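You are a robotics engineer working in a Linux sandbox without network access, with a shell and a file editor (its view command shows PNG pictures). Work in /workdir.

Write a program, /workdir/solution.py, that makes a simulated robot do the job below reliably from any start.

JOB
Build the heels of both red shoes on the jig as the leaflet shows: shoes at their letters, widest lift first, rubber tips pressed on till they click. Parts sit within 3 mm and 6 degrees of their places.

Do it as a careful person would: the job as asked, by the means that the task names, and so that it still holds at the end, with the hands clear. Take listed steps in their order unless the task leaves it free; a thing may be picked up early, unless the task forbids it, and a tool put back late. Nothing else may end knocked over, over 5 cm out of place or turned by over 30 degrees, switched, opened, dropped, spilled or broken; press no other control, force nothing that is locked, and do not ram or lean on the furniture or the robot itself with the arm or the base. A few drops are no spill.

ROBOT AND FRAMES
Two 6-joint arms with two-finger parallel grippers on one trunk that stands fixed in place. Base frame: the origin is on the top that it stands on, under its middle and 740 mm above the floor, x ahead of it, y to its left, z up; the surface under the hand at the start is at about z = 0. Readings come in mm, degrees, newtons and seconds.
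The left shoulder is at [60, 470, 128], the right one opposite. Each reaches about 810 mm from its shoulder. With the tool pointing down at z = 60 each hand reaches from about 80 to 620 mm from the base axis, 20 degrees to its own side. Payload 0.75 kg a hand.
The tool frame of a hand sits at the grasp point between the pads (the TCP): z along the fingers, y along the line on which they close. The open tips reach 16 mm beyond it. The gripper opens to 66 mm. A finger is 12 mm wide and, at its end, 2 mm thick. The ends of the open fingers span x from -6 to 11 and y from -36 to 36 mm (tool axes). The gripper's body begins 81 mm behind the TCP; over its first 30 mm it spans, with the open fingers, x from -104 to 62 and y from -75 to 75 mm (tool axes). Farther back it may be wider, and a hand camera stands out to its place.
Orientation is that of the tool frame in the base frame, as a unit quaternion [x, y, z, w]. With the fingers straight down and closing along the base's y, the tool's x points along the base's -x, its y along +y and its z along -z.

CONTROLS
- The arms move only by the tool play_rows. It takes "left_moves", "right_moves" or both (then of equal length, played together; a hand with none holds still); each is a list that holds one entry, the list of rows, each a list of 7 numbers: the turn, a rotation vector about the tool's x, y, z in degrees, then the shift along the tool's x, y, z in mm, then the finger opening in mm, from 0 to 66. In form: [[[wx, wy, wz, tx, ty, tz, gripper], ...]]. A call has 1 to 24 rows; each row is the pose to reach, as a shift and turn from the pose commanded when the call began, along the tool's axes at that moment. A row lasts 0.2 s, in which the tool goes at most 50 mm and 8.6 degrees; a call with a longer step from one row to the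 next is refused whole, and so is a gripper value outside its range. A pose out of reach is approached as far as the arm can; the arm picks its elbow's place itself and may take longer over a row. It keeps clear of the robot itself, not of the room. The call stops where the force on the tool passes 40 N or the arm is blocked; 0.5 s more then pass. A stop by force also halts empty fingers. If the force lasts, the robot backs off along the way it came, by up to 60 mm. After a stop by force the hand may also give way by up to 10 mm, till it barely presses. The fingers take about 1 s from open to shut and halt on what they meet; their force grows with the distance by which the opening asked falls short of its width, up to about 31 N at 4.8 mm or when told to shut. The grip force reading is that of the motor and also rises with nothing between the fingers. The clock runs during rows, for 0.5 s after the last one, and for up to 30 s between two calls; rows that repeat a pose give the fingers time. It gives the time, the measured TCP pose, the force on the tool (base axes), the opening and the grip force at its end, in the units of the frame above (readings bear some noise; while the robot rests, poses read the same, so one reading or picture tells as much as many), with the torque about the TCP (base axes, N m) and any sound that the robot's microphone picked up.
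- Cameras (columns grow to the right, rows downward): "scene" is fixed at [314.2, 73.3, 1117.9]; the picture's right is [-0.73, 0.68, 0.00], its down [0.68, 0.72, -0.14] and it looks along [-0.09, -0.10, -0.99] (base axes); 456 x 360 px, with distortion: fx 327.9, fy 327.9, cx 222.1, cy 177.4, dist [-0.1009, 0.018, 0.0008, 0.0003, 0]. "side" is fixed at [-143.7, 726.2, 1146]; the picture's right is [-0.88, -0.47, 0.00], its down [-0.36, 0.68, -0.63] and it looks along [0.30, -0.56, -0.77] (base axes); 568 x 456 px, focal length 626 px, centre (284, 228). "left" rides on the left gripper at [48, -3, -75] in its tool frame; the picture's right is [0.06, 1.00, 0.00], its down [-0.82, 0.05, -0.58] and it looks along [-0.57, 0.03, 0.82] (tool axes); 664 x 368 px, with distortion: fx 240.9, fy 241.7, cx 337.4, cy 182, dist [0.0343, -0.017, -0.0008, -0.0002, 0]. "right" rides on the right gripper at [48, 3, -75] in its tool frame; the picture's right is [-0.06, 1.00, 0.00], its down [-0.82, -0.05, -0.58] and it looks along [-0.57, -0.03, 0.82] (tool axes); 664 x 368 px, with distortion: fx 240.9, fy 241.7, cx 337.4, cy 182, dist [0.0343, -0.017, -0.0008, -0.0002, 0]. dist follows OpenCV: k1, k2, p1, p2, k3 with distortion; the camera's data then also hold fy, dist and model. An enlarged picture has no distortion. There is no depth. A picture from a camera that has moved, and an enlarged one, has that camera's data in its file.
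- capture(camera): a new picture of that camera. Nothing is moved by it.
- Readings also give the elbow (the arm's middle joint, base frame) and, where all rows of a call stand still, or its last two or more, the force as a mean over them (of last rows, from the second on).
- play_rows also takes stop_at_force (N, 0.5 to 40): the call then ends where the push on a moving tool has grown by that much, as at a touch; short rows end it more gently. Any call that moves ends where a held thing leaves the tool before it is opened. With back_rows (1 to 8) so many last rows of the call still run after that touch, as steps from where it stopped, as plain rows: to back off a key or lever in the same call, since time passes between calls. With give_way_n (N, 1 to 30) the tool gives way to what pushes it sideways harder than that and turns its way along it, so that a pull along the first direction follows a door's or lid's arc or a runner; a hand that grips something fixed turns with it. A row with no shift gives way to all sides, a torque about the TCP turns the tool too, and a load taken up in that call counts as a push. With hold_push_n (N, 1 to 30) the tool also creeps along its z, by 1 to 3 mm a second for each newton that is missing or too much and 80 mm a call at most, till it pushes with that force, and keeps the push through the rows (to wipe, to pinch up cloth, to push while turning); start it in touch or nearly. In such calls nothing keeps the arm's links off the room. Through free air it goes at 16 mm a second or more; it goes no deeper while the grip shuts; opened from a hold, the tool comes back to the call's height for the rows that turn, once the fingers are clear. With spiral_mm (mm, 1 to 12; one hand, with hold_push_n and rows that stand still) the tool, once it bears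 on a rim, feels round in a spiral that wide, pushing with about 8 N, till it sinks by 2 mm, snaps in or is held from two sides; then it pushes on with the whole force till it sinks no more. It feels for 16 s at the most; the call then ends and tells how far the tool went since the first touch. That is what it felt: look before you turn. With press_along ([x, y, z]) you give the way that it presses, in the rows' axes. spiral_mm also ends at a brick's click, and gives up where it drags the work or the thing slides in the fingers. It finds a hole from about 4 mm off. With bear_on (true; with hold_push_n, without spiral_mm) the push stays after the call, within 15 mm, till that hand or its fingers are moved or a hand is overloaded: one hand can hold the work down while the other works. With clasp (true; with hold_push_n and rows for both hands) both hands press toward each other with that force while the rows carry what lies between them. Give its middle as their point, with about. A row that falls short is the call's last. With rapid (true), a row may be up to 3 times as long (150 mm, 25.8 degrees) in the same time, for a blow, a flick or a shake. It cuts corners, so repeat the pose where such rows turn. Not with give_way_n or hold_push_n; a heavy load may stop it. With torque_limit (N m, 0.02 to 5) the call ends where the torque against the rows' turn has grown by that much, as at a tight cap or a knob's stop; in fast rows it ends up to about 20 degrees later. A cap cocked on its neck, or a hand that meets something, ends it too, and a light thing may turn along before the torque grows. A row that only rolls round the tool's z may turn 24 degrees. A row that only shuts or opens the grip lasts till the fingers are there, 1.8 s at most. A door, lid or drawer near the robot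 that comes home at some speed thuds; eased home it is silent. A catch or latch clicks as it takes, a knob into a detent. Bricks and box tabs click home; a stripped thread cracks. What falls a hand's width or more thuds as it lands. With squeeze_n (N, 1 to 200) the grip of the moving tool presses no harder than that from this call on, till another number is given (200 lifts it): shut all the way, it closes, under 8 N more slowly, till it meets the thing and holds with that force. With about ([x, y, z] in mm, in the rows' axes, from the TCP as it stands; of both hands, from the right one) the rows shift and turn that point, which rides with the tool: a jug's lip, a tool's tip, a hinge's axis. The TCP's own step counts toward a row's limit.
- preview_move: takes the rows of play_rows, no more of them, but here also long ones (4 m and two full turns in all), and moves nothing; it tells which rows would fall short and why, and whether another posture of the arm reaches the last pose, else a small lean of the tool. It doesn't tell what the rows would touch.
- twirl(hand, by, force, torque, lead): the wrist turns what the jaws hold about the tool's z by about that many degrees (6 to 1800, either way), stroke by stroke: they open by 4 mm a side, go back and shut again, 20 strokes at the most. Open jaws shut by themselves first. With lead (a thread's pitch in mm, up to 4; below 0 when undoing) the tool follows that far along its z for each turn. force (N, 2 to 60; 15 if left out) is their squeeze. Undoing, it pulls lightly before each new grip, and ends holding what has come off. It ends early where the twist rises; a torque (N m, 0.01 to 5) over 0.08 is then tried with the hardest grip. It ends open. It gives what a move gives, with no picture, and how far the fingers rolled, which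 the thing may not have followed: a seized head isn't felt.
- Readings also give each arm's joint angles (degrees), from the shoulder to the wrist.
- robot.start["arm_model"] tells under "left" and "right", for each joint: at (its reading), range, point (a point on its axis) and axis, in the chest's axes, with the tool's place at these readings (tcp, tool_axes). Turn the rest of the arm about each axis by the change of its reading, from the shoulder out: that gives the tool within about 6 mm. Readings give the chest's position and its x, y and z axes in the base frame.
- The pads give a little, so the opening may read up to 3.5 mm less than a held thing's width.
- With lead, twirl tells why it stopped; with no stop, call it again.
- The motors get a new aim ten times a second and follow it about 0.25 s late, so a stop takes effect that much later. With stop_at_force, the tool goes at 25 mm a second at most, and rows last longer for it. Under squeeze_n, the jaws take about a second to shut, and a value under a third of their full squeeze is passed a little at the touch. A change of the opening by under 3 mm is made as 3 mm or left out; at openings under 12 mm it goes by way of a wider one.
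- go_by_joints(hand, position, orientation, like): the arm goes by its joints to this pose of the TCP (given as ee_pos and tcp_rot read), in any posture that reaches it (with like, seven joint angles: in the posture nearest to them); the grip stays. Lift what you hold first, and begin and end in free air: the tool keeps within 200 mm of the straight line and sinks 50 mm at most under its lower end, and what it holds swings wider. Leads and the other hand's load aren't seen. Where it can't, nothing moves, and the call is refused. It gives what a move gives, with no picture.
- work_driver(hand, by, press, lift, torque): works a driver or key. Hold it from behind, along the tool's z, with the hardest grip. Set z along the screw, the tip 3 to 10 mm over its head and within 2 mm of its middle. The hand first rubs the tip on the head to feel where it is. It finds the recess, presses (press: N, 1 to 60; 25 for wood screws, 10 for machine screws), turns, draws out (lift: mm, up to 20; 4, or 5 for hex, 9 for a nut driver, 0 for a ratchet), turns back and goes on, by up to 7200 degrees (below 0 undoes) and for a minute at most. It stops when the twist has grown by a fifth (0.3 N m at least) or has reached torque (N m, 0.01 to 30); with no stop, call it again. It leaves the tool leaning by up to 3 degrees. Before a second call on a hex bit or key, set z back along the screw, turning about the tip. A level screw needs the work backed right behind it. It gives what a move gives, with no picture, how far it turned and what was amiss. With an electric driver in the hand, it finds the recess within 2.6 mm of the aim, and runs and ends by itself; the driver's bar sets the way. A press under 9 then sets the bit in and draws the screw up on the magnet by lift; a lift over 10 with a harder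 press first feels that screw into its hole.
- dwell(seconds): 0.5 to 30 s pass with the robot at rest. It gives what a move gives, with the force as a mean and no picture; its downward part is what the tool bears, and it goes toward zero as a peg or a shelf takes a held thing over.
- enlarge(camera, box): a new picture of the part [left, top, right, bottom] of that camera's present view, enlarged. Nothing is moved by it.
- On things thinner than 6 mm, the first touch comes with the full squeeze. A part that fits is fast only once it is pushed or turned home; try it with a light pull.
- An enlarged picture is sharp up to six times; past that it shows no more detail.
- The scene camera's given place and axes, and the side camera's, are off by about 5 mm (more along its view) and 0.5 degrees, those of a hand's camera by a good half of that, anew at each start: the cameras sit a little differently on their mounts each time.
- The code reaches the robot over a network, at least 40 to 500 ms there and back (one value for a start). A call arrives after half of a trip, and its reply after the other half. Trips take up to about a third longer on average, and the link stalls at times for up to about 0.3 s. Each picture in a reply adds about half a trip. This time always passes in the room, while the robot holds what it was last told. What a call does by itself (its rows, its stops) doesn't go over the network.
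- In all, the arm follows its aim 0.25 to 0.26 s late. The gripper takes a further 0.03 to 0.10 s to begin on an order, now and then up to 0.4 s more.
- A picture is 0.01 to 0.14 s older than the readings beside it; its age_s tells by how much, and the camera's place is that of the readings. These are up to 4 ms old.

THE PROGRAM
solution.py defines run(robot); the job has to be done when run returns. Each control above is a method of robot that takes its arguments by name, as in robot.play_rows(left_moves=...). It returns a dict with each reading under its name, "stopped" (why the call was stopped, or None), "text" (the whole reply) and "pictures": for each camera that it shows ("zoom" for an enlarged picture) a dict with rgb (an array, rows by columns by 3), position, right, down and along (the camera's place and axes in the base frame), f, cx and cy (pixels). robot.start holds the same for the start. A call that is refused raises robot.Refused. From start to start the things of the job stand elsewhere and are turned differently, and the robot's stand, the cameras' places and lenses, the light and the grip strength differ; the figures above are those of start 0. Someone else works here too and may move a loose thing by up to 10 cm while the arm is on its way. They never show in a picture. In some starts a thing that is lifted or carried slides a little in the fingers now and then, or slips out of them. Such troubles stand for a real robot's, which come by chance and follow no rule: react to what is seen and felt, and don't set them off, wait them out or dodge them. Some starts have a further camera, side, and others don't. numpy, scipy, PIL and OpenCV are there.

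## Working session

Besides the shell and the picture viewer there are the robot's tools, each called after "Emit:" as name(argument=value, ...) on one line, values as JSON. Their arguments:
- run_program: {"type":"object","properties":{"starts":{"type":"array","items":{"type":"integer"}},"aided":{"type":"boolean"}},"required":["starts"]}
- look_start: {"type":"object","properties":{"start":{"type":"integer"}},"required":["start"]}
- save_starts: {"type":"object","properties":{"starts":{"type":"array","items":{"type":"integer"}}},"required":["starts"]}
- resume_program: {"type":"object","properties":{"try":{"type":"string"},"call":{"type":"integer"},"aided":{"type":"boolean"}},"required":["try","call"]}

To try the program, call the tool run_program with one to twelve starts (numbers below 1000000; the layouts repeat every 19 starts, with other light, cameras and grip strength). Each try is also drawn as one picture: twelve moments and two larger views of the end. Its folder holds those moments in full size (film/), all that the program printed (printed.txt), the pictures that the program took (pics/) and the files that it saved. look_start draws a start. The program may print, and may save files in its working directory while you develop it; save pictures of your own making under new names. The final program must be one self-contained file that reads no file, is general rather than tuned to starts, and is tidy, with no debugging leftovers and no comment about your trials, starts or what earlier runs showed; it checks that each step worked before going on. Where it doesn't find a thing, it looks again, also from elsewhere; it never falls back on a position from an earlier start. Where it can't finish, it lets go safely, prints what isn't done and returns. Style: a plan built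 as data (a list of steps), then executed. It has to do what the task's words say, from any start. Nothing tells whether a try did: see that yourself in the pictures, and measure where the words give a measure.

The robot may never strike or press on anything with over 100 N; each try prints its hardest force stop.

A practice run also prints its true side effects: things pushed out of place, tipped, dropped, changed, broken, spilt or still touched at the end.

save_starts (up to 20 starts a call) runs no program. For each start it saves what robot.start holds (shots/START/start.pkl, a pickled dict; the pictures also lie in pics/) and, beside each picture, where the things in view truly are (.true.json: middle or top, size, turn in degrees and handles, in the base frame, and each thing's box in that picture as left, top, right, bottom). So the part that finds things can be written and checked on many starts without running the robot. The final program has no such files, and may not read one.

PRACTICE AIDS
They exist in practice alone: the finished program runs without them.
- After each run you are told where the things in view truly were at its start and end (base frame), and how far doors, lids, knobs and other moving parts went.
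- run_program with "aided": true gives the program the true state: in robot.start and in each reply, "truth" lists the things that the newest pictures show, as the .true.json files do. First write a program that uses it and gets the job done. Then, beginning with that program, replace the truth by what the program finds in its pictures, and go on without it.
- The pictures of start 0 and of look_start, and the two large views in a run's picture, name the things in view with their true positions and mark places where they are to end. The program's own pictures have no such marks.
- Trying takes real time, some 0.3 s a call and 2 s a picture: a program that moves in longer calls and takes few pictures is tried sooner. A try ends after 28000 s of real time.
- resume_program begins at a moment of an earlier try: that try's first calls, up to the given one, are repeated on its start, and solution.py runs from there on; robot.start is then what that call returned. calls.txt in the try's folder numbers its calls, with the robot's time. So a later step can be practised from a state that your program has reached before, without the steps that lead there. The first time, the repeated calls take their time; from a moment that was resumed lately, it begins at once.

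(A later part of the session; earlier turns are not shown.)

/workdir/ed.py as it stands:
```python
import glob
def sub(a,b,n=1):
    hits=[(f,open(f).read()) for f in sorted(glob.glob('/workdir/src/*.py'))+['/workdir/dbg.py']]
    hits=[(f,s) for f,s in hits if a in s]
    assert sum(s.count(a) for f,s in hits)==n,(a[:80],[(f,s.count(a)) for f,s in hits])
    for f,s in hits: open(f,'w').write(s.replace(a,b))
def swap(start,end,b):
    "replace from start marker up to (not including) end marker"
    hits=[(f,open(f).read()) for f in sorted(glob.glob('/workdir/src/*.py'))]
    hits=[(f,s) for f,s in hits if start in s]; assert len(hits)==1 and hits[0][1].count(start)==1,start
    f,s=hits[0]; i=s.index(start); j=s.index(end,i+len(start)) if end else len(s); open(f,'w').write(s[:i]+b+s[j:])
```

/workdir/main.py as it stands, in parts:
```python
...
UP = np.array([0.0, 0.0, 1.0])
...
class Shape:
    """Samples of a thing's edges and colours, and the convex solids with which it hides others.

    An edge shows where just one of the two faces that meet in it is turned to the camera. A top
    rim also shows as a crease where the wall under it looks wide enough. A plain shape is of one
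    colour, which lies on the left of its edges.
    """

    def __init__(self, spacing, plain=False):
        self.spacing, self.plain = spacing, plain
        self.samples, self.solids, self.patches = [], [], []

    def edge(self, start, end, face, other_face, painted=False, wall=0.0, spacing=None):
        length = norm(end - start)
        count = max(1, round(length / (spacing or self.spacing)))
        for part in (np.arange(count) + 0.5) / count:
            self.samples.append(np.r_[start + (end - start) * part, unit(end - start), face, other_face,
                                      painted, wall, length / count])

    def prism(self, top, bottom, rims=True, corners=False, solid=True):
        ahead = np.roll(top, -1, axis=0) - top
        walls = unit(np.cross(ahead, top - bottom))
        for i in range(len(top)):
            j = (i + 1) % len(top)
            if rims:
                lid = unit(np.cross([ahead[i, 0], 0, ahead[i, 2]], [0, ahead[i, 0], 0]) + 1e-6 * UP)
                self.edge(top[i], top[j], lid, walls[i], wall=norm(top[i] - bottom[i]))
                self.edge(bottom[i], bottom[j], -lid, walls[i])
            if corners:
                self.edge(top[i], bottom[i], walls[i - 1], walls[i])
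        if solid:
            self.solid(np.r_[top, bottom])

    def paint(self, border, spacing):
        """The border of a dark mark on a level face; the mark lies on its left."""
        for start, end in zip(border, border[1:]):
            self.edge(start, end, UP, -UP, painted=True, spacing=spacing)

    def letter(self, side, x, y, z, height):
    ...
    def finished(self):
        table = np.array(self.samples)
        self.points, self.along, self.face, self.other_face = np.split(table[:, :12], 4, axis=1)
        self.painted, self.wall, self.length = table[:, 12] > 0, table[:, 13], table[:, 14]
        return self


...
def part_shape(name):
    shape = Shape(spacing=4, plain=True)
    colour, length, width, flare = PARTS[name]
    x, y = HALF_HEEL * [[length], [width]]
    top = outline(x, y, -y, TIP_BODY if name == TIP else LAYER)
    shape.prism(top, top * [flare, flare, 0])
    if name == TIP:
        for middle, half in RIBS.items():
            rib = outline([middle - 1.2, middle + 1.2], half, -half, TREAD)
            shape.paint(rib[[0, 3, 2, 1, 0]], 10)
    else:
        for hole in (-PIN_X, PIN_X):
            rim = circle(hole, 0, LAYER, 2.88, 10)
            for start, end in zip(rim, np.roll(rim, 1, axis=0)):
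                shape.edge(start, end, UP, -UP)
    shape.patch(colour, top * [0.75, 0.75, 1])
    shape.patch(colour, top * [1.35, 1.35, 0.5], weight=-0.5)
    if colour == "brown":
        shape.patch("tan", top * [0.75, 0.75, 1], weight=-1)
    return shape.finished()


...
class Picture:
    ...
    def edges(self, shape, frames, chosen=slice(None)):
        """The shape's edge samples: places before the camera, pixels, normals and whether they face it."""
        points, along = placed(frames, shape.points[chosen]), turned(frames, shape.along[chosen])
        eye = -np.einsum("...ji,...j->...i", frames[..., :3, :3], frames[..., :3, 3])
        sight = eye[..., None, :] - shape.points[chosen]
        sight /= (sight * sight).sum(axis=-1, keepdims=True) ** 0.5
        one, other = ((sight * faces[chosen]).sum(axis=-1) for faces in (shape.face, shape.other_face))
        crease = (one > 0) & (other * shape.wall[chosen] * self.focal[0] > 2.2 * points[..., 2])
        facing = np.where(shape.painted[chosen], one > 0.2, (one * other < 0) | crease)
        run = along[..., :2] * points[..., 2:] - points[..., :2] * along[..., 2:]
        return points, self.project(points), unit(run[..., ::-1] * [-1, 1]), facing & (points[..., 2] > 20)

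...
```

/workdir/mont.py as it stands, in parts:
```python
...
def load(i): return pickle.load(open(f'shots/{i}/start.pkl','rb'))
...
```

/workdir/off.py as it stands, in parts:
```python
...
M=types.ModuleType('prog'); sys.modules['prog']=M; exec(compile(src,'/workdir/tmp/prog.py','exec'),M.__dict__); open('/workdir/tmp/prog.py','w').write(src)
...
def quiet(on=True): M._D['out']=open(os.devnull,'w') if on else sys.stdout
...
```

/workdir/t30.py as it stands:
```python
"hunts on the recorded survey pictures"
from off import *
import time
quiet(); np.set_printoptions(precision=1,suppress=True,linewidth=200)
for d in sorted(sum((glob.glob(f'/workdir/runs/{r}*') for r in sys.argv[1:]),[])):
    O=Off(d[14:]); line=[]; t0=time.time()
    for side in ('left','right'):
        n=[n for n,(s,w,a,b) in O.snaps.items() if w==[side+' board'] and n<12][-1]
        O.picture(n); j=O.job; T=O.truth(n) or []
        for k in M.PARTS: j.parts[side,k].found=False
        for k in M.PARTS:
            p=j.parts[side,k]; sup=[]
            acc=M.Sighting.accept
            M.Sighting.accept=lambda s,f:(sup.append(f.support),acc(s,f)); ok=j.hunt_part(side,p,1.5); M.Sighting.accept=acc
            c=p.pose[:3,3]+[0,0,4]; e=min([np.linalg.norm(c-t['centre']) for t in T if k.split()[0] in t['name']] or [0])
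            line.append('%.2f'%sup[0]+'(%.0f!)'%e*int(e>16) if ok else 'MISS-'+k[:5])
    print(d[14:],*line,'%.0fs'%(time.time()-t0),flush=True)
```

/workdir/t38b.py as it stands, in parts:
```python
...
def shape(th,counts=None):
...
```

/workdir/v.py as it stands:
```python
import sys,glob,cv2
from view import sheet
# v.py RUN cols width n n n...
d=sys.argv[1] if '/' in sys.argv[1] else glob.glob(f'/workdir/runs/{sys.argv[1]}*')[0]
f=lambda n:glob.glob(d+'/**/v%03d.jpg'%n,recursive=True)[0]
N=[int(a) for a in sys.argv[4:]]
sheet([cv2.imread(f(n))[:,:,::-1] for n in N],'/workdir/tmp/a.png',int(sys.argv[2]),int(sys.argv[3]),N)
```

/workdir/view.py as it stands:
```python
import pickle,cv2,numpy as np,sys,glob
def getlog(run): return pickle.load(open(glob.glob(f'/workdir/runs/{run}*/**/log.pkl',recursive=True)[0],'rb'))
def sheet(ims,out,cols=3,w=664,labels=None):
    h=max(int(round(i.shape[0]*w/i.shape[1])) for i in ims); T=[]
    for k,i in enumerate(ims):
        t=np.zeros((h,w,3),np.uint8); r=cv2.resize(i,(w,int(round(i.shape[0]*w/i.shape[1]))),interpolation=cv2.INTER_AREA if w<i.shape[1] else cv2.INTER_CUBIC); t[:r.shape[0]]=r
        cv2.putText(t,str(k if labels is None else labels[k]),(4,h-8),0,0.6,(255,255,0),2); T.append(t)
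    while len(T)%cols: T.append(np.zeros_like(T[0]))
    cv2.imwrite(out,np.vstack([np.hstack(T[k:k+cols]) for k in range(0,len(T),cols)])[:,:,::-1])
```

Emit:
run_program(starts=[97,100,93,116,119,112,135,87,90,94])

```text
start 97: the program ran to its end; ended at 858 s after 444 calls; force stops 0; side effects: none; picture: runs/029_start97/film.png
truly, at the start (base frame, mm): heeling jig middle [330.0, 75.0, 59.0], turned -90.0 degrees; left red shoe middle [314.0, 243.0, 67.0], turned -1.0 degrees; brown heel lift middle [338.0, 357.0, 20.0], turned 0.0 degrees; cream heel lift middle [253.0, 357.0, 20.0], turned 0.0 degrees; orange heel lift middle [423.0, 357.0, 20.0], turned 0.0 degrees; grey heel lift middle [339.0, 439.0, 20.0], turned 0.0 degrees; right red shoe middle [303.0, -77.0, 33.0], turned -147.0 degrees; brown heel lift middle [448.0, -288.0, 20.0], turned -2.0 degrees; cream heel lift middle [364.0, -285.0, 20.0], turned -2.0 degrees; orange heel lift middle [281.0, -200.0, 20.0], turned -2.0 degrees; grey heel lift middle [366.0, -203.0, 20.0], turned -2.0 degrees; rubber heel tip middle [424.0, 439.0, 20.0], turned 0.0 degrees; rubber heel tip middle [279.0, -282.0, 20.0], turned -2.0 degrees; right heel parts board middle [368.0, -191.0, 51.0], turned -92.0 degrees; left heel parts board middle [340.0, 345.0, 51.0], turned -90.0 degrees; leaflet middle [636.0, 131.0, 133.0], turned -93.0 degrees
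truly, at the end (base frame, mm): heeling jig middle [330.0, 75.0, 59.0], turned -90.0 degrees; left red shoe middle [330.0, 128.0, 89.0], turned 0.0 degrees; brown heel lift middle [245.0, 127.0, 115.0], turned 0.0 degrees; cream heel lift middle [245.0, 127.0, 122.0], turned 0.0 degrees; orange heel lift middle [245.0, 127.0, 129.0], turned 0.0 degrees; grey heel lift middle [245.0, 127.0, 136.0], turned 0.0 degrees; right red shoe middle [330.0, 22.0, 89.0], turned 0.0 degrees; brown heel lift middle [245.0, 23.0, 115.0], turned 0.0 degrees; cream heel lift middle [245.0, 22.0, 122.0], turned 0.0 degrees; orange heel lift middle [245.0, 22.0, 129.0], turned 0.0 degrees; grey heel lift middle [245.0, 22.0, 136.0], turned 0.0 degrees; rubber heel tip middle [245.0, 127.0, 144.0], turned 0.0 degrees; rubber heel tip middle [245.0, 23.0, 144.0], turned 0.0 degrees; left heel parts board middle [340.0, 345.0, 51.0], turned -90.0 degrees; right heel parts board middle [368.0, -192.0, 51.0], turned -92.0 degrees; duster middle [264.0, 605.0, 19.0], its own corners [[333.0, 650.0, 1.0], [312.0, 576.0, 18.0], [174.0, 554.0, 1.0], [177.0, 636.0, 11.0]], 24% lying open
Both heels are built.

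start 100: the program ran to its end; ended at 697 s after 381 calls; force stops 0; side effects: none; picture: runs/029_start100/film.png
truly, at the start (base frame, mm): heeling jig middle [330.0, 75.0, 59.0], turned -90.0 degrees; left red shoe middle [338.0, 266.0, 73.0], turned -1.0 degrees; brown heel lift middle [339.0, 366.0, 20.0], turned -1.0 degrees; cream heel lift middle [254.0, 368.0, 20.0], turned -1.0 degrees; orange heel lift middle [424.0, 364.0, 20.0], turned -1.0 degrees; grey heel lift middle [341.0, 448.0, 20.0], turned -1.0 degrees; right red shoe middle [305.0, -87.0, 36.0], turned 10.0 degrees; brown heel lift middle [460.0, -279.0, 20.0], turned 3.0 degrees; cream heel lift middle [376.0, -284.0, 20.0], turned 3.0 degrees; orange heel lift middle [286.0, -207.0, 20.0], turned 3.0 degrees; grey heel lift middle [371.0, -202.0, 20.0], turned 3.0 degrees; rubber heel tip middle [426.0, 446.0, 20.0], turned -1.0 degrees; rubber heel tip middle [291.0, -288.0, 20.0], turned 3.0 degrees; right heel parts board middle [372.0, -190.0, 51.0], turned -87.0 degrees; leaflet middle [639.0, -2.0, 133.0], turned -89.0 degrees; left heel parts board middle [340.0, 354.0, 51.0], turned -91.0 degrees
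truly, at the end (base frame, mm): heeling jig middle [330.0, 75.0, 59.0], turned -90.0 degrees; left red shoe middle [330.0, 128.0, 89.0], turned 0.0 degrees; brown heel lift middle [245.0, 127.0, 115.0], turned 0.0 degrees; cream heel lift middle [245.0, 128.0, 122.0], turned 0.0 degrees; orange heel lift middle [245.0, 128.0, 129.0], turned 0.0 degrees; grey heel lift middle [245.0, 128.0, 136.0], turned 0.0 degrees; right red shoe middle [330.0, 23.0, 89.0], turned 0.0 degrees; brown heel lift middle [245.0, 23.0, 115.0], turned 0.0 degrees; cream heel lift middle [245.0, 23.0, 122.0], turned 0.0 degrees; orange heel lift middle [245.0, 23.0, 129.0], turned 0.0 degrees; grey heel lift middle [245.0, 23.0, 136.0], turned 0.0 degrees; rubber heel tip middle [245.0, 127.0, 144.0], turned 0.0 degrees; rubber heel tip middle [245.0, 23.0, 144.0], turned 0.0 degrees; left heel parts board middle [342.0, 353.0, 51.0], turned -91.0 degrees; right heel parts board middle [372.0, -190.0, 51.0], turned -87.0 degrees; duster middle [264.0, 605.0, 19.0], its own corners [[333.0, 650.0, 1.0], [312.0, 576.0, 18.0], [174.0, 554.0, 1.0], [177.0, 636.0, 11.0]], 24% lying open
Both heels are built.

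start 93: the program ran to its end; ended at 881 s after 379 calls; force stops 0; side effects: none; picture: runs/029_start93/film.png
truly, at the start (base frame, mm): heeling jig middle [330.0, -25.0, 59.0], turned -90.0 degrees; left red shoe middle [346.0, 168.0, 73.0], turned 3.0 degrees; brown heel lift middle [339.0, 267.0, 20.0], turned 3.0 degrees; cream heel lift middle [254.0, 262.0, 20.0], turned 3.0 degrees; orange heel lift middle [424.0, 271.0, 20.0], turned 3.0 degrees; grey heel lift middle [335.0, 348.0, 20.0], turned 3.0 degrees; right red shoe middle [257.0, -166.0, 29.0], turned -158.0 degrees; brown heel lift middle [421.0, -403.0, 20.0], turned 1.0 degrees; cream heel lift middle [336.0, -404.0, 20.0], turned 1.0 degrees; orange heel lift middle [250.0, -323.0, 20.0], turned 1.0 degrees; grey heel lift middle [335.0, -322.0, 20.0], turned 1.0 degrees; rubber heel tip middle [420.0, 353.0, 20.0], turned 3.0 degrees; rubber heel tip middle [252.0, -405.0, 20.0], turned 1.0 degrees; duster middle [264.0, 505.0, 19.0], its own corners [[333.0, 550.0, 1.0], [312.0, 476.0, 18.0], [174.0, 454.0, 1.0], [177.0, 536.0, 11.0]], 24% lying open; cork filler middle [425.0, 699.0, 20.0], turned -90.0 degrees; left heel parts board middle [342.0, 255.0, 51.0], turned -87.0 degrees
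truly, at the end (base frame, mm): heeling jig middle [330.0, -25.0, 59.0], turned -90.0 degrees; left red shoe middle [330.0, 28.0, 89.0], turned 0.0 degrees; brown heel lift middle [245.0, 27.0, 115.0], turned 0.0 degrees; cream heel lift middle [245.0, 27.0, 122.0], turned 0.0 degrees; orange heel lift middle [245.0, 27.0, 129.0], turned -1.0 degrees; grey heel lift middle [245.0, 27.0, 136.0], turned 0.0 degrees; right red shoe middle [330.0, -78.0, 89.0], turned 0.0 degrees; brown heel lift middle [245.0, -77.0, 115.0], turned 0.0 degrees; cream heel lift middle [245.0, -77.0, 122.0], turned 0.0 degrees; orange heel lift middle [245.0, -77.0, 129.0], turned 0.0 degrees; grey heel lift middle [245.0, -77.0, 136.0], turned 0.0 degrees; rubber heel tip middle [245.0, 27.0, 144.0], turned 0.0 degrees; rubber heel tip middle [245.0, -77.0, 144.0], turned 0.0 degrees; right heel parts board middle [337.0, -310.0, 51.0], turned -89.0 degrees; left heel parts board middle [342.0, 255.0, 51.0], turned -87.0 degrees; duster middle [264.0, 505.0, 19.0], its own corners [[333.0, 550.0, 1.0], [312.0, 476.0, 18.0], [174.0, 454.0, 1.0], [177.0, 536.0, 11.0]], 24% lying open
Both heels are built.

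start 116: the program ran to its end; ended at 857 s after 409 calls; force stops 0; side effects: none; picture: runs/029_start116/film.png
truly, at the start (base frame, mm): heeling jig middle [330.0, 75.0, 59.0], turned -90.0 degrees; left red shoe middle [314.0, 243.0, 67.0], turned -1.0 degrees; brown heel lift middle [338.0, 357.0, 20.0], turned 0.0 degrees; cream heel lift middle [253.0, 357.0, 20.0], turned 0.0 degrees; orange heel lift middle [423.0, 357.0, 20.0], turned 0.0 degrees; grey heel lift middle [339.0, 439.0, 20.0], turned 0.0 degrees; right red shoe middle [303.0, -77.0, 33.0], turned -147.0 degrees; brown heel lift middle [448.0, -288.0, 20.0], turned -2.0 degrees; cream heel lift middle [364.0, -285.0, 20.0], turned -2.0 degrees; orange heel lift middle [281.0, -200.0, 20.0], turned -2.0 degrees; grey heel lift middle [366.0, -203.0, 20.0], turned -2.0 degrees; rubber heel tip middle [424.0, 439.0, 20.0], turned 0.0 degrees; rubber heel tip middle [279.0, -282.0, 20.0], turned -2.0 degrees; right heel parts board middle [368.0, -191.0, 51.0], turned -92.0 degrees; left heel parts board middle [340.0, 345.0, 51.0], turned -90.0 degrees; leaflet middle [636.0, 131.0, 133.0], turned -93.0 degrees
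truly, at the end (base frame, mm): heeling jig middle [330.0, 75.0, 59.0], turned -90.0 degrees; left red shoe middle [330.0, 128.0, 89.0], turned 0.0 degrees; brown heel lift middle [245.0, 127.0, 115.0], turned -1.0 degrees; cream heel lift middle [245.0, 127.0, 122.0], turned -1.0 degrees; orange heel lift middle [245.0, 127.0, 129.0], turned 0.0 degrees; grey heel lift middle [245.0, 128.0, 136.0], turned 0.0 degrees; right red shoe middle [330.0, 22.0, 89.0], turned 0.0 degrees; brown heel lift middle [245.0, 23.0, 115.0], turned 0.0 degrees; cream heel lift middle [245.0, 24.0, 122.0], turned 0.0 degrees; orange heel lift middle [245.0, 23.0, 129.0], turned 0.0 degrees; grey heel lift middle [245.0, 23.0, 136.0], turned 0.0 degrees; rubber heel tip middle [245.0, 127.0, 144.0], turned -1.0 degrees; rubber heel tip middle [245.0, 23.0, 144.0], turned 0.0 degrees; left heel parts board middle [340.0, 345.0, 51.0], turned -90.0 degrees; right heel parts board middle [369.0, -191.0, 51.0], turned -92.0 degrees; duster middle [264.0, 605.0, 19.0], its own corners [[333.0, 650.0, 1.0], [312.0, 576.0, 18.0], [174.0, 554.0, 1.0], [177.0, 636.0, 11.0]], 24% lying open
Both heels are built.

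start 119: the program ran to its end; ended at 711 s after 341 calls; force stops 0; side effects: none; picture: runs/029_start119/film.png
truly, at the start (base frame, mm): heeling jig middle [330.0, 75.0, 59.0], turned -90.0 degrees; left red shoe middle [339.0, 266.0, 73.0], turned -1.0 degrees; brown heel lift middle [339.0, 366.0, 20.0], turned -1.0 degrees; cream heel lift middle [254.0, 368.0, 20.0], turned -1.0 degrees; orange heel lift middle [424.0, 364.0, 20.0], turned -1.0 degrees; grey heel lift middle [341.0, 448.0, 20.0], turned -1.0 degrees; right red shoe middle [305.0, -87.0, 36.0], turned 10.0 degrees; brown heel lift middle [460.0, -279.0, 20.0], turned 3.0 degrees; cream heel lift middle [376.0, -284.0, 20.0], turned 3.0 degrees; orange heel lift middle [286.0, -207.0, 20.0], turned 3.0 degrees; grey heel lift middle [371.0, -202.0, 20.0], turned 3.0 degrees; rubber heel tip middle [427.0, 446.0, 20.0], turned -1.0 degrees; rubber heel tip middle [291.0, -288.0, 20.0], turned 3.0 degrees; right heel parts board middle [372.0, -190.0, 51.0], turned -87.0 degrees; left heel parts board middle [341.0, 354.0, 51.0], turned -91.0 degrees; leaflet middle [639.0, -2.0, 133.0], turned -89.0 degrees
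truly, at the end (base frame, mm): heeling jig middle [330.0, 75.0, 59.0], turned -90.0 degrees; left red shoe middle [330.0, 128.0, 89.0], turned 0.0 degrees; brown heel lift middle [245.0, 127.0, 115.0], turned 1.0 degrees; cream heel lift middle [245.0, 127.0, 122.0], turned 0.0 degrees; orange heel lift middle [245.0, 127.0, 129.0], turned 0.0 degrees; grey heel lift middle [245.0, 127.0, 136.0], turned 0.0 degrees; right red shoe middle [330.0, 22.0, 89.0], turned 0.0 degrees; brown heel lift middle [245.0, 23.0, 115.0], turned -1.0 degrees; cream heel lift middle [245.0, 23.0, 122.0], turned 0.0 degrees; orange heel lift middle [245.0, 23.0, 129.0], turned 0.0 degrees; grey heel lift middle [245.0, 23.0, 136.0], turned 0.0 degrees; rubber heel tip middle [245.0, 127.0, 144.0], turned 0.0 degrees; rubber heel tip middle [245.0, 23.0, 144.0], turned 0.0 degrees; left heel parts board middle [341.0, 354.0, 51.0], turned -91.0 degrees; right heel parts board middle [372.0, -190.0, 51.0], turned -87.0 degrees; duster middle [264.0, 605.0, 19.0], its own corners [[333.0, 650.0, 1.0], [312.0, 576.0, 18.0], [174.0, 554.0, 1.0], [177.0, 636.0, 11.0]], 24% lying open
Both heels are built.

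start 112: the program ran to its end; ended at 801 s after 360 calls; force stops 0; side effects: none; picture: runs/029_start112/film.png
truly, at the start (base frame, mm): heeling jig middle [330.0, -25.0, 59.0], turned -90.0 degrees; left red shoe middle [346.0, 168.0, 73.0], turned 3.0 degrees; brown heel lift middle [339.0, 267.0, 20.0], turned 3.0 degrees; cream heel lift middle [254.0, 262.0, 20.0], turned 3.0 degrees; orange heel lift middle [424.0, 271.0, 20.0], turned 3.0 degrees; grey heel lift middle [335.0, 349.0, 20.0], turned 3.0 degrees; right red shoe middle [257.0, -166.0, 29.0], turned -158.0 degrees; brown heel lift middle [421.0, -402.0, 20.0], turned 1.0 degrees; cream heel lift middle [337.0, -404.0, 20.0], turned 1.0 degrees; orange heel lift middle [250.0, -323.0, 20.0], turned 1.0 degrees; grey heel lift middle [335.0, -322.0, 20.0], turned 1.0 degrees; rubber heel tip middle [420.0, 353.0, 20.0], turned 3.0 degrees; rubber heel tip middle [252.0, -405.0, 20.0], turned 1.0 degrees; right heel parts board middle [337.0, -310.0, 51.0], turned -89.0 degrees; left heel parts board middle [341.0, 255.0, 51.0], turned -87.0 degrees; leaflet middle [611.0, -121.0, 133.0], turned -96.0 degrees
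truly, at the end (base frame, mm): heeling jig middle [330.0, -25.0, 59.0], turned -90.0 degrees; left red shoe middle [330.0, 28.0, 89.0], turned 0.0 degrees; brown heel lift middle [245.0, 28.0, 115.0], turned 0.0 degrees; cream heel lift middle [245.0, 28.0, 122.0], turned 1.0 degrees; orange heel lift middle [245.0, 27.0, 129.0], turned 0.0 degrees; grey heel lift middle [245.0, 27.0, 136.0], turned 0.0 degrees; right red shoe middle [330.0, -78.0, 89.0], turned 0.0 degrees; brown heel lift middle [245.0, -77.0, 115.0], turned 0.0 degrees; cream heel lift middle [245.0, -78.0, 122.0], turned 0.0 degrees; orange heel lift middle [245.0, -77.0, 129.0], turned 0.0 degrees; grey heel lift middle [245.0, -78.0, 136.0], turned 0.0 degrees; rubber heel tip middle [245.0, 27.0, 144.0], turned 0.0 degrees; rubber heel tip middle [245.0, -77.0, 144.0], turned 1.0 degrees; right heel parts board middle [337.0, -310.0, 51.0], turned -89.0 degrees; left heel parts board middle [342.0, 254.0, 51.0], turned -87.0 degrees; duster middle [264.0, 505.0, 19.0], its own corners [[333.0, 550.0, 1.0], [312.0, 476.0, 18.0], [174.0, 454.0, 1.0], [177.0, 536.0, 11.0]], 24% lying open
Both heels are built.

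start 135: the program ran to its end; ended at 1068 s after 514 calls; force stops 0; side effects: none; picture: runs/029_start135/film.png
truly, at the start (base frame, mm): heeling jig middle [330.0, 75.0, 59.0], turned -90.0 degrees; left red shoe middle [314.0, 243.0, 67.0], turned -1.0 degrees; brown heel lift middle [338.0, 357.0, 20.0], turned 0.0 degrees; cream heel lift middle [253.0, 357.0, 20.0], turned 0.0 degrees; orange heel lift middle [423.0, 357.0, 20.0], turned 0.0 degrees; grey heel lift middle [338.0, 439.0, 20.0], turned 0.0 degrees; right red shoe middle [303.0, -77.0, 33.0], turned -147.0 degrees; brown heel lift middle [449.0, -287.0, 20.0], turned -2.0 degrees; cream heel lift middle [364.0, -285.0, 20.0], turned -2.0 degrees; orange heel lift middle [281.0, -200.0, 20.0], turned -2.0 degrees; grey heel lift middle [366.0, -203.0, 20.0], turned -2.0 degrees; rubber heel tip middle [423.0, 439.0, 20.0], turned 0.0 degrees; rubber heel tip middle [279.0, -282.0, 20.0], turned -2.0 degrees; right heel parts board middle [368.0, -191.0, 51.0], turned -92.0 degrees; left heel parts board middle [340.0, 345.0, 51.0], turned -90.0 degrees; leaflet middle [636.0, 131.0, 133.0], turned -93.0 degrees
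truly, at the end (base frame, mm): heeling jig middle [330.0, 75.0, 59.0], turned -90.0 degrees; left red shoe middle [330.0, 128.0, 89.0], turned 0.0 degrees; brown heel lift middle [245.0, 127.0, 115.0], turned 0.0 degrees; cream heel lift middle [244.0, 127.0, 122.0], turned 0.0 degrees; orange heel lift middle [245.0, 127.0, 129.0], turned 0.0 degrees; grey heel lift middle [245.0, 127.0, 136.0], turned 0.0 degrees; right red shoe middle [330.0, 22.0, 89.0], turned 0.0 degrees; brown heel lift middle [244.0, 23.0, 115.0], turned 0.0 degrees; cream heel lift middle [245.0, 23.0, 122.0], turned 0.0 degrees; orange heel lift middle [245.0, 23.0, 129.0], turned 0.0 degrees; grey heel lift middle [244.0, 22.0, 136.0], turned 0.0 degrees; rubber heel tip middle [245.0, 127.0, 144.0], turned 1.0 degrees; rubber heel tip middle [245.0, 23.0, 144.0], turned 0.0 degrees; left heel parts board middle [340.0, 345.0, 51.0], turned -90.0 degrees; right heel parts board middle [368.0, -191.0, 51.0], turned -92.0 degrees; duster middle [264.0, 605.0, 19.0], its own corners [[333.0, 650.0, 1.0], [312.0, 576.0, 18.0], [174.0, 554.0, 1.0], [177.0, 636.0, 11.0]], 24% lying open
Both heels are built.

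start 87: the program ran to its end; ended at 594 s after 338 calls; force stops 0; side effects: none; picture: runs/029_start87/film.png
truly, at the start (base frame, mm): heeling jig middle [330.0, 75.0, 59.0], turned -90.0 degrees; left red shoe middle [329.0, 279.0, 73.0], turned -5.0 degrees; brown heel lift middle [336.0, 378.0, 20.0], turned -5.0 degrees; cream heel lift middle [251.0, 386.0, 20.0], turned -5.0 degrees; orange heel lift middle [421.0, 371.0, 20.0], turned -5.0 degrees; grey heel lift middle [344.0, 460.0, 20.0], turned -5.0 degrees; right red shoe middle [340.0, -105.0, 73.0], turned 6.0 degrees; brown heel lift middle [441.0, -277.0, 20.0], turned 6.0 degrees; cream heel lift middle [356.0, -285.0, 20.0], turned 6.0 degrees; orange heel lift middle [264.0, -212.0, 20.0], turned 6.0 degrees; grey heel lift middle [348.0, -204.0, 20.0], turned 6.0 degrees; rubber heel tip middle [428.0, 452.0, 20.0], turned -5.0 degrees; rubber heel tip middle [272.0, -294.0, 20.0], turned 6.0 degrees; right heel parts board middle [349.0, -192.0, 51.0], turned -84.0 degrees; leaflet middle [624.0, 59.0, 133.0], turned -96.0 degrees; left heel parts board middle [337.0, 366.0, 51.0], turned -95.0 degrees
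truly, at the end (base frame, mm): heeling jig middle [330.0, 75.0, 59.0], turned -90.0 degrees; left red shoe middle [330.0, 128.0, 89.0], turned 0.0 degrees; brown heel lift middle [244.0, 127.0, 115.0], turned 0.0 degrees; cream heel lift middle [245.0, 127.0, 122.0], turned 0.0 degrees; orange heel lift middle [245.0, 127.0, 129.0], turned 1.0 degrees; grey heel lift middle [245.0, 127.0, 136.0], turned 0.0 degrees; right red shoe middle [330.0, 22.0, 89.0], turned 0.0 degrees; brown heel lift middle [245.0, 23.0, 115.0], turned 1.0 degrees; cream heel lift middle [245.0, 23.0, 122.0], turned 0.0 degrees; orange heel lift middle [245.0, 23.0, 129.0], turned 0.0 degrees; grey heel lift middle [245.0, 23.0, 136.0], turned 0.0 degrees; rubber heel tip middle [245.0, 127.0, 144.0], turned 0.0 degrees; rubber heel tip middle [245.0, 23.0, 144.0], turned 0.0 degrees; left heel parts board middle [337.0, 366.0, 51.0], turned -95.0 degrees; right heel parts board middle [349.0, -191.0, 51.0], turned -84.0 degrees; duster middle [264.0, 605.0, 19.0], its own corners [[333.0, 650.0, 1.0], [312.0, 576.0, 18.0], [174.0, 554.0, 1.0], [177.0, 636.0, 11.0]], 24% lying open
Both heels are built.

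start 90: the program ran to its end; ended at 722 s after 404 calls; force stops 0; side effects: none; picture: runs/029_start90/film.png
truly, at the start (base frame, mm): heeling jig middle [330.0, 75.0, 59.0], turned -90.0 degrees; left red shoe middle [344.0, 260.0, 73.0], turned 1.0 degrees; brown heel lift middle [340.0, 359.0, 20.0], turned 1.0 degrees; cream heel lift middle [255.0, 357.0, 20.0], turned 1.0 degrees; orange heel lift middle [425.0, 361.0, 20.0], turned 1.0 degrees; grey heel lift middle [339.0, 441.0, 20.0], turned 1.0 degrees; right red shoe middle [343.0, -92.0, 73.0], turned 0.0 degrees; brown heel lift middle [425.0, -274.0, 20.0], turned 0.0 degrees; cream heel lift middle [340.0, -274.0, 20.0], turned 0.0 degrees; orange heel lift middle [256.0, -191.0, 20.0], turned 0.0 degrees; grey heel lift middle [341.0, -192.0, 20.0], turned 0.0 degrees; rubber heel tip middle [424.0, 443.0, 20.0], turned 1.0 degrees; rubber heel tip middle [255.0, -273.0, 20.0], turned 0.0 degrees; right heel parts board middle [342.0, -180.0, 51.0], turned -90.0 degrees; left heel parts board middle [342.0, 347.0, 51.0], turned -89.0 degrees; leaflet middle [610.0, 168.0, 133.0], turned -97.0 degrees
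truly, at the end (base frame, mm): heeling jig middle [330.0, 75.0, 59.0], turned -90.0 degrees; left red shoe middle [330.0, 128.0, 89.0], turned 0.0 degrees; brown heel lift middle [245.0, 127.0, 115.0], turned 0.0 degrees; cream heel lift middle [245.0, 127.0, 122.0], turned 0.0 degrees; orange heel lift middle [245.0, 127.0, 129.0], turned 0.0 degrees; grey heel lift middle [245.0, 127.0, 136.0], turned 0.0 degrees; right red shoe middle [330.0, 22.0, 89.0], turned 0.0 degrees; brown heel lift middle [245.0, 24.0, 115.0], turned 0.0 degrees; cream heel lift middle [245.0, 23.0, 122.0], turned 0.0 degrees; orange heel lift middle [245.0, 23.0, 129.0], turned 0.0 degrees; grey heel lift middle [245.0, 23.0, 136.0], turned 0.0 degrees; rubber heel tip middle [245.0, 127.0, 144.0], turned 0.0 degrees; rubber heel tip middle [245.0, 23.0, 144.0], turned 1.0 degrees; left heel parts board middle [342.0, 346.0, 51.0], turned -89.0 degrees; right heel parts board middle [342.0, -180.0, 51.0], turned -90.0 degrees; duster middle [264.0, 605.0, 19.0], its own corners [[333.0, 650.0, 1.0], [312.0, 576.0, 18.0], [174.0, 554.0, 1.0], [177.0, 636.0, 11.0]], 24% lying open
Both heels are built.

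start 94: the program ran to its end; ended at 654 s after 352 calls; force stops 0; side effects: none; picture: runs/029_start94/film.png
truly, at the start (base frame, mm): heeling jig middle [330.0, 75.0, 59.0], turned -90.0 degrees; left red shoe middle [326.0, 258.0, 73.0], turned -9.0 degrees; brown heel lift middle [340.0, 357.0, 20.0], turned -9.0 degrees; cream heel lift middle [256.0, 369.0, 20.0], turned -9.0 degrees; orange heel lift middle [424.0, 344.0, 20.0], turned -9.0 degrees; grey heel lift middle [353.0, 438.0, 20.0], turned -9.0 degrees; right red shoe middle [325.0, -110.0, 73.0], turned 7.0 degrees; brown heel lift middle [428.0, -281.0, 20.0], turned 7.0 degrees; cream heel lift middle [344.0, -291.0, 20.0], turned 7.0 degrees; orange heel lift middle [250.0, -219.0, 20.0], turned 7.0 degrees; grey heel lift middle [335.0, -209.0, 20.0], turned 7.0 degrees; rubber heel tip middle [437.0, 425.0, 20.0], turned -9.0 degrees; rubber heel tip middle [260.0, -300.0, 20.0], turned 7.0 degrees; right heel parts board middle [335.0, -197.0, 51.0], turned -83.0 degrees; leaflet middle [602.0, 53.0, 133.0], turned -91.0 degrees; left heel parts board middle [340.0, 344.0, 51.0], turned -99.0 degrees
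truly, at the end (base frame, mm): heeling jig middle [330.0, 75.0, 59.0], turned -90.0 degrees; left red shoe middle [330.0, 128.0, 89.0], turned 0.0 degrees; brown heel lift middle [245.0, 126.0, 115.0], turned 0.0 degrees; cream heel lift middle [245.0, 127.0, 122.0], turned 1.0 degrees; orange heel lift middle [245.0, 126.0, 129.0], turned 1.0 degrees; grey heel lift middle [245.0, 127.0, 136.0], turned 0.0 degrees; right red shoe middle [330.0, 22.0, 89.0], turned 0.0 degrees; brown heel lift middle [245.0, 23.0, 115.0], turned 0.0 degrees; cream heel lift middle [245.0, 23.0, 122.0], turned 0.0 degrees; orange heel lift middle [245.0, 23.0, 129.0], turned 0.0 degrees; grey heel lift middle [245.0, 23.0, 136.0], turned 0.0 degrees; rubber heel tip middle [245.0, 127.0, 144.0], turned 0.0 degrees; rubber heel tip middle [245.0, 23.0, 144.0], turned 0.0 degrees; left heel parts board middle [340.0, 344.0, 51.0], turned -99.0 degrees; right heel parts board middle [335.0, -197.0, 51.0], turned -83.0 degrees; duster middle [264.0, 605.0, 19.0], its own corners [[333.0, 650.0, 1.0], [312.0, 576.0, 18.0], [174.0, 554.0, 1.0], [177.0, 636.0, 11.0]], 24% lying open
Both heels are built.
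```

```bash
cd /workdir && cat > sb.sh <<'E'
#!/bin/bash
# sb.sh RUN : setbacks with their steps
for f in /workdir/runs/$1*/trace.txt; do echo -n "$(basename $(dirname $f)): "; awk '/^STEP/{s=$0; sub(/STEP /,"",s); sub(/ call.*/,"",s)} /^PIC/{p=$2} /^SETBACK/{t=$0; sub(/SETBACK /,"",t); sub(/ call.*/,"",t); printf "[%s: %s @%s] ", s, t, p} /== hunt False/{h++} END{print "hunts failed",h+0}' $f | sed 's/the //g'; done
E
chmod +x sb.sh; ./sb.sh 029
```

```text
029_start100: [put cream lift on right shoe: right cream lift did not go on @61] hunts failed 0
029_start112: [set right shoe on jig: right shoe has yet to be taken by its waist @15] hunts failed 0
029_start116: [set right shoe on jig: right shoe has yet to be taken by its waist @14] [set right shoe on jig: right shoe does not sit on jig @28] hunts failed 1
029_start119: hunts failed 2
029_start135: [set right shoe on jig: right shoe has yet to be taken by its waist @16] [put rubber tip on left shoe: left rubber tip was not found @130] [put rubber tip on left shoe: left rubber tip was not found @142] [put rubber tip on left shoe: left rubber tip was not found @154] [put rubber tip on left shoe: left rubber tip was not found @166] [put rubber tip on left shoe: left rubber tip was not found @178] [put rubber tip on left shoe: left rubber tip did not go on @188] hunts failed 62
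029_start87: hunts failed 0
029_start90: [set right shoe on jig: right shoe did not go on @19] [put rubber tip on right shoe: right rubber tip did not go on @129] hunts failed 0
029_start93: [set right shoe on jig: right shoe has yet to be taken by its waist @15] hunts failed 1
029_start94: [put grey lift on right shoe: right grey lift did not go on @87] [put rubber tip on right shoe: right rubber tip did not go on @110] hunts failed 0
029_start97: [set right shoe on jig: right shoe has yet to be taken by its waist @16] [set right shoe on jig: right shoe does not sit on jig @32] [put cream lift on right shoe: right cream lift did not go on @79] [put rubber tip on right shoe: right rubber tip did not go on @135] hunts failed 8
```

```bash
cd /workdir && grep -E '^PIC (3|119|12[0-9]|130|179|18[0-2]) ' runs/029_start135/trace.txt | cut -c1-80 | sed 's/  */ /g'; sed -n '/^PIC 119 /,/^PIC 122 /p' runs/029_start135/trace.txt | grep -v play | sed 's/  */ /g' | cut -c1-110 | head -40; python v.py 029_start135 3 560 3 119 120 121 127 179
```

```text
PIC 3 left call 11 tool [256.8 399.7 190.4] ypr[ 1.4 -0.3 -0.7] cpu 8
PIC 119 left call 335 tool [237.1 396.9 226.9] ypr[ 0.2 0.5 -1. ] cpu 112
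PIC 120 left call 337 tool [200. 331.2 225.6] ypr[-0.1 0.5 0.1] cpu 114
PIC 121 left call 339 tool [290.6 449.4 223.7] ypr[ 0.2 1. -1. ] cpu 117
PIC 122 left call 341 tool [203. 61.6 225.5] ypr[-0. -0.1 0.8] cpu 120
PIC 123 left call 343 tool [199.6 198.9 225.2] ypr[0.2 0.3 0.8] cpu 121
PIC 124 left call 345 tool [198.1 349.8 229.1] ypr[ 0.1 0.4 -0.2] cpu 123
PIC 125 left call 347 tool [333.6 62.7 225. ] ypr[-0.2 0.2 0.6] cpu 126
PIC 126 left call 349 tool [329.2 199.9 221.9] ypr[0. 1.1 0.5] cpu 128
PIC 127 left call 351 tool [330. 348.9 225.5] ypr[ 0.2 0.9 -0.5] cpu 130
PIC 128 left call 353 tool [332.1 68.8 225.9] ypr[ 0. 26.2 -1.7] cpu 132
PIC 129 left call 355 tool [332.8 197.6 221.5] ypr[ 0.4 26.4 0.5] cpu 133
PIC 130 left call 357 tool [331.8 348.2 225.6] ypr[-0.2 26.2 -0.9] cpu 136
PIC 179 left call 460 tool [238. 398.6 226.4] ypr[ 0.2 0.8 -0.8] cpu 239
PIC 180 left call 462 tool [200.2 330.6 226.1] ypr[-0. 0.6 0.4] cpu 241
PIC 181 left call 464 tool [364.9 477.6 193.2] ypr[-27.8 0.3 -1.5] cpu 243
PIC 182 left call 466 tool [406.7 441.7 77.1] ypr[ 2.1 -19.9 -1.3] cpu 244
PIC 119 left call 335 tool [237.1 396.9 226.9] ypr[ 0.2 0.5 -1. ] cpu 112
 - left shoe n24 sup0.00 sur1 col0.31
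 - left rubber tip n81 sup0.52 sur1 col0.69
 - left rubber tip n85 sup0.27 sur2 col0.59
 - left rubber tip n85 sup0.29 sur2 col0.63
 - left rubber tip n70 sup0.29 sur1 col0.67
 - left rubber tip n44 sup0.50 sur6 col0.68
 - left rubber tip n82 sup0.21 sur16 col0.55
 - left rubber tip n82 sup0.34 sur15 col0.64
 - left rubber tip n54 sup0.19 sur1 col0.19
 == hunt False
PIC 120 left call 337 tool [200. 331.2 225.6] ypr[-0.1 0.5 0.1] cpu 114
 - left rubber tip n82 sup0.50 sur0 col0.70
 - left rubber tip n79 sup0.29 sur1 col0.49
 - left rubber tip n85 sup0.31 sur2 col0.63
 - left rubber tip n86 sup0.35 sur4 col0.62
 - left rubber tip n82 sup0.29 sur9 col0.58
 - left rubber tip n49 sup0.35 sur11 col0.39
 - left rubber tip n59 sup0.22 sur2 col0.37
 == hunt False
PIC 121 left call 339 tool [290.6 449.4 223.7] ypr[ 0.2 1. -1. ] cpu 117
 - left rubber tip n79 sup0.25 sur2 col0.71
 - left rubber tip n85 sup0.29 sur2 col0.65
 - left rubber tip n82 sup0.26 sur3 col0.63
 - left rubber tip n85 sup0.44 sur2 col0.03
 - left rubber tip n75 sup0.23 sur20 col0.56
 - left rubber tip n62 sup0.24 sur7 col0.21
 == hunt False
PIC 122 left call 341 tool [203. 61.6 225.5] ypr[-0. -0.1 0.8] cpu 120
```

View /workdir/tmp/a.png

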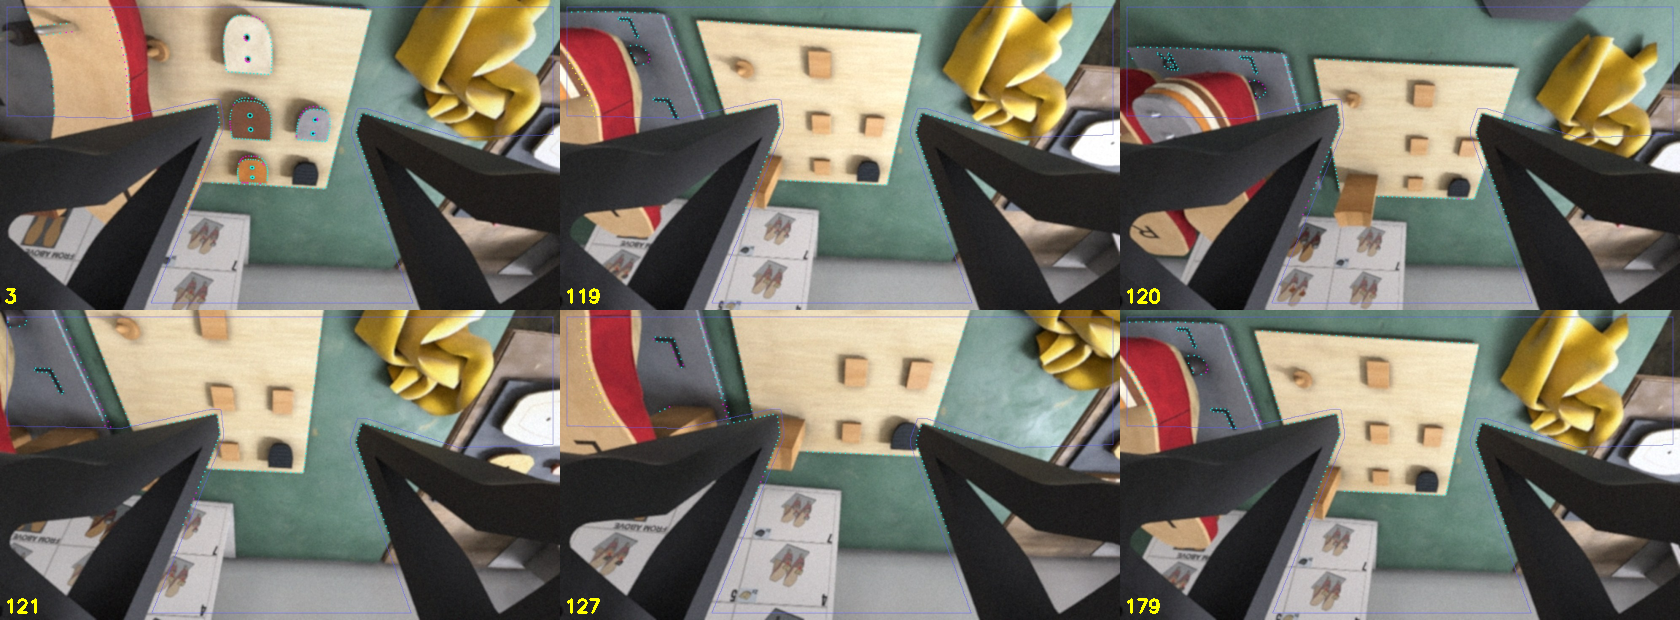

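```bash
cd /workdir && cat > t63.py <<'E'
from off import *
quiet(); sh=M.part_shape(M.TIP); rows=[]
for d in sorted(sum((glob.glob(f'/workdir/runs/{r}*') for r in ('022','023','029')),[])):
    R=pickle.load(open(d+'/rec.pkl','rb')); 
    for name,n,F,shown,off,con in R['res']:
        if 'tip' not in name: continue
        p=sh.painted[shown]
        if p.sum()<10 or (~p).sum()<10: continue
        eye=-F[:3,:3].T@F[:3,3]; one=eye[2]/np.linalg.norm(eye); z=F[2,3]; good=(abs(off)<.7+.25*241/z)&(con>0.014)
        rows.append((2.4*241*one/z,good[p].mean(),good[~p].mean(),z))
R=np.array(rows)
for lo,hi in ((0,1.6),(1.6,2),(2,2.4),(2.4,2.8),(2.8,3.3),(3.3,4),(4,5),(5,9)):
    k=(R[:,0]>=lo)&(R[:,0]<hi)
    if k.any(): print(lo,hi,k.sum(),'z %.0f'%R[k,3].mean(),'ribs',np.percentile(R[k,1],[5,25,50]).round(2),'outline',np.percentile(R[k,2],[5,25,50]).round(2))
E
python t63.py
```

```text
0 1.6 32 z 333 ribs [0.2 0.6 0.6] outline [0.9 0.9 0.9]
1.6 2 3 z 278 ribs [0.8 0.9 0.9] outline [0.9 0.9 0.9]
2.4 2.8 32 z 226 ribs [0.8 1.  1. ] outline [1. 1. 1.]
2.8 3.3 3 z 143 ribs [0.8 0.9 1. ] outline [0.8 0.9 0.9]
3.3 4 57 z 134 ribs [0.9 0.9 1. ] outline [0.8 0.9 0.9]
4 5 335 z 109 ribs [0.8 0.9 1. ] outline [0.8 0.9 0.9]
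5 9 318 z 98 ribs [0.8 0.9 0.9] outline [0.8 0.8 0.9]
```

```bash
cd /workdir && python - <<'E'
from ed import *
sub('''    def paint(self, border, spacing):
        """The border of a dark mark on a level face; the mark lies on its left."""
        for start, end in zip(border, border[1:]):
            self.edge(start, end, UP, -UP, painted=True, spacing=spacing)
''','''    def paint(self, border, spacing, breadth=99.0):
        """The border of a dark mark on a level face; the mark lies on its left."""
        for start, end in zip(border, border[1:]):
            self.edge(start, end, UP, UP, painted=True, breadth=breadth, spacing=spacing)
''')
sub('def edge(self, start, end, face, other_face, painted=False, wall=0.0, spacing=None):','def edge(self, start, end, face, other_face, painted=False, breadth=0.0, spacing=None):')
sub('painted, wall, length / count])','painted, breadth, length / count])')
sub('walls[i], wall=norm(top[i] - bottom[i]))','walls[i], breadth=norm(top[i] - bottom[i]))')
sub('self.painted, self.wall, self.length =','self.painted, self.breadth, self.length =')
sub('shape.paint(rib[[0, 3, 2, 1, 0]], 10)','shape.paint(rib[[0, 3, 2, 1, 0]], 10, breadth=2.4)')
sub('''        crease = (one > 0) & (other * shape.wall[chosen] * self.focal[0] > 2.2 * points[..., 2])
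        facing = np.where(shape.painted[chosen], one > 0.2, (one * other < 0) | crease)
''','''        broad = other * shape.breadth[chosen] * self.focal[0] > 2.2 * points[..., 2]
        facing = (one * other < 0) | (one > 0.2 * shape.painted[chosen]) & broad
''')
sub('''    An edge shows where just one of the two faces that meet in it is turned to the camera. A top
    rim also shows as a crease where the wall under it looks wide enough. A plain shape is of one
    colour, which lies on the left of its edges.''','''    An edge shows where just one of the two faces that meet in it is turned to the camera. A top
    rim or a mark's border also shows where the wall or the mark looks broad enough. A plain shape
    is of one colour, which lies on the left of its edges.''')
E
grep -n "\.wall" src/*.py dbg.py
awk '/^STEP/{s=$0} /^PIC/{p=$2} /== hunt/{print p,$3,s}' runs/029_start97/trace.txt | cut -c1-70;  export OMP_NUM_THREADS=1 OPENBLAS_NUM_THREADS=1; (python t30.py 029 022_start6 > tmp/o0.txt 2>&1 &  python t30.py 023 022_start7 > tmp/o1.txt 2>&1; wait); cat tmp/o0.txt tmp/o1.txt
```

```text
3 True STEP find the things on the left call 3
3 True STEP find the things on the left call 3
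3 True STEP find the things on the left call 3
3 True STEP find the things on the left call 3
3 False STEP find the things on the left call 3
7 True STEP find the things on the right call 13
7 True STEP find the things on the right call 13
7 True STEP find the things on the right call 13
7 True STEP find the things on the right call 13
7 True STEP find the things on the right call 13
8 True STEP set the right shoe on the jig call 23
17 True STEP set the right shoe on the jig call 54
146 False STEP put the rubber tip on the left shoe call 389
147 False STEP put the rubber tip on the left shoe call 389
148 False STEP put the rubber tip on the left shoe call 389
149 False STEP put the rubber tip on the left shoe call 389
150 False STEP put the rubber tip on the left shoe call 389
151 False STEP put the rubber tip on the left shoe call 389
152 False STEP put the rubber tip on the left shoe call 389
153 True STEP put the rubber tip on the left shoe call 389
022_start60 0.95 0.90 0.84 0.64 0.95 1.00 0.91 1.00 0.94 0.93 15s
022_start63 0.93 0.94 0.93 0.83 0.98 1.00 0.96 1.00 0.78 1.00 15s
022_start64 0.99 0.94 0.92 0.72 0.95 1.00 0.94 1.00 0.86 0.87 15s
022_start66 0.94 0.96 0.90 0.84 0.98 1.00 0.92 0.89 0.66 0.92 15s
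022_start67 0.93 0.96 0.93 0.81 0.98 1.00 0.94 1.00 0.92 1.00 15s
022_start69 0.99 0.93 0.89 0.83 0.93 1.00 0.94 1.00 0.84 1.00 20s
029_start100 1.00 0.93 0.97 0.81 0.98 0.99 0.87 0.95 0.73 0.68 22s
029_start112 0.96 0.85 0.88 0.89 0.95 1.00 0.85 0.92 0.83 0.96 18s
029_start116 1.00 0.91 0.81 0.69 0.95 1.00 0.94 1.00 0.83 0.95 18s
029_start119 0.94 0.85 0.86 0.83 0.91 1.00 0.94 0.92 0.92 1.00 20s
029_start135 0.93 0.81 0.81 0.81 0.93 1.00 0.92 0.92 0.91 1.00 24s
029_start87 0.99 0.94 0.93 0.92 0.91 1.00 0.91 0.84 0.92 0.92 22s
029_start90 0.95 0.90 0.92 0.86 0.91 1.00 0.96 1.00 0.89 0.99 20s
029_start93 0.94 0.84 0.78 0.81 0.95 1.00 0.91 0.94 0.94 1.00 21s
029_start94 0.99 0.94 0.93 0.89 0.93 0.94 0.90 0.83 0.78 0.63 22s
029_start97 0.96 0.93 0.96 0.78 0.93 0.94 0.94 0.89 0.89 1.00 18s
022_start70 0.89 0.87 0.82 0.80 0.91 1.00 0.92 0.87 0.86 0.81 15s
022_start71 0.95 0.96 0.86 0.78 0.98 1.00 0.90 0.97 0.86 0.97 14s
022_start72 0.97 0.94 0.89 0.86 0.89 1.00 0.96 1.00 0.91 0.99 14s
023_start58 0.93 0.88 0.82 0.84 0.91 0.99 0.92 1.00 0.89 1.00 15s
023_start59 1.00 1.00 0.93 0.86 0.98 1.00 0.94 1.00 0.75 0.99 16s
023_start61 0.95 1.00 0.92 0.81 0.98 0.99 0.87 1.00 0.78 1.00 19s
023_start62 0.97 0.96 0.89 0.66 0.93 0.99 0.88 0.84 MISS-grey  0.68 19s
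023_start65 0.96 0.91 0.88 0.69 0.98 1.00 0.94 0.98 0.89 1.00 19s
023_start68 1.00 0.88 0.85 0.75 0.93 1.00 0.92 0.98 0.89 0.99 22s
023_start73 1.00 0.96 0.82 0.77 1.00 0.99 0.94 0.98 0.86 0.92 22s
023_start74 0.95 0.87 0.88 0.77 0.98 0.99 0.95 0.87 0.88 1.00 22s
023_start75 0.91 0.88 0.90 0.77 0.95 1.00 0.92 1.00 0.95 0.91 22s
023_start78 1.00 0.96 0.90 0.77 0.95 1.00 0.91 1.00 0.94 0.99 20s
023_start81 0.99 0.94 0.93 0.83 0.95 1.00 0.91 0.92 0.84 1.00 21s
023_start86 0.97 0.93 0.93 0.95 0.95 1.00 0.96 0.94 0.91 1.00 22s
```

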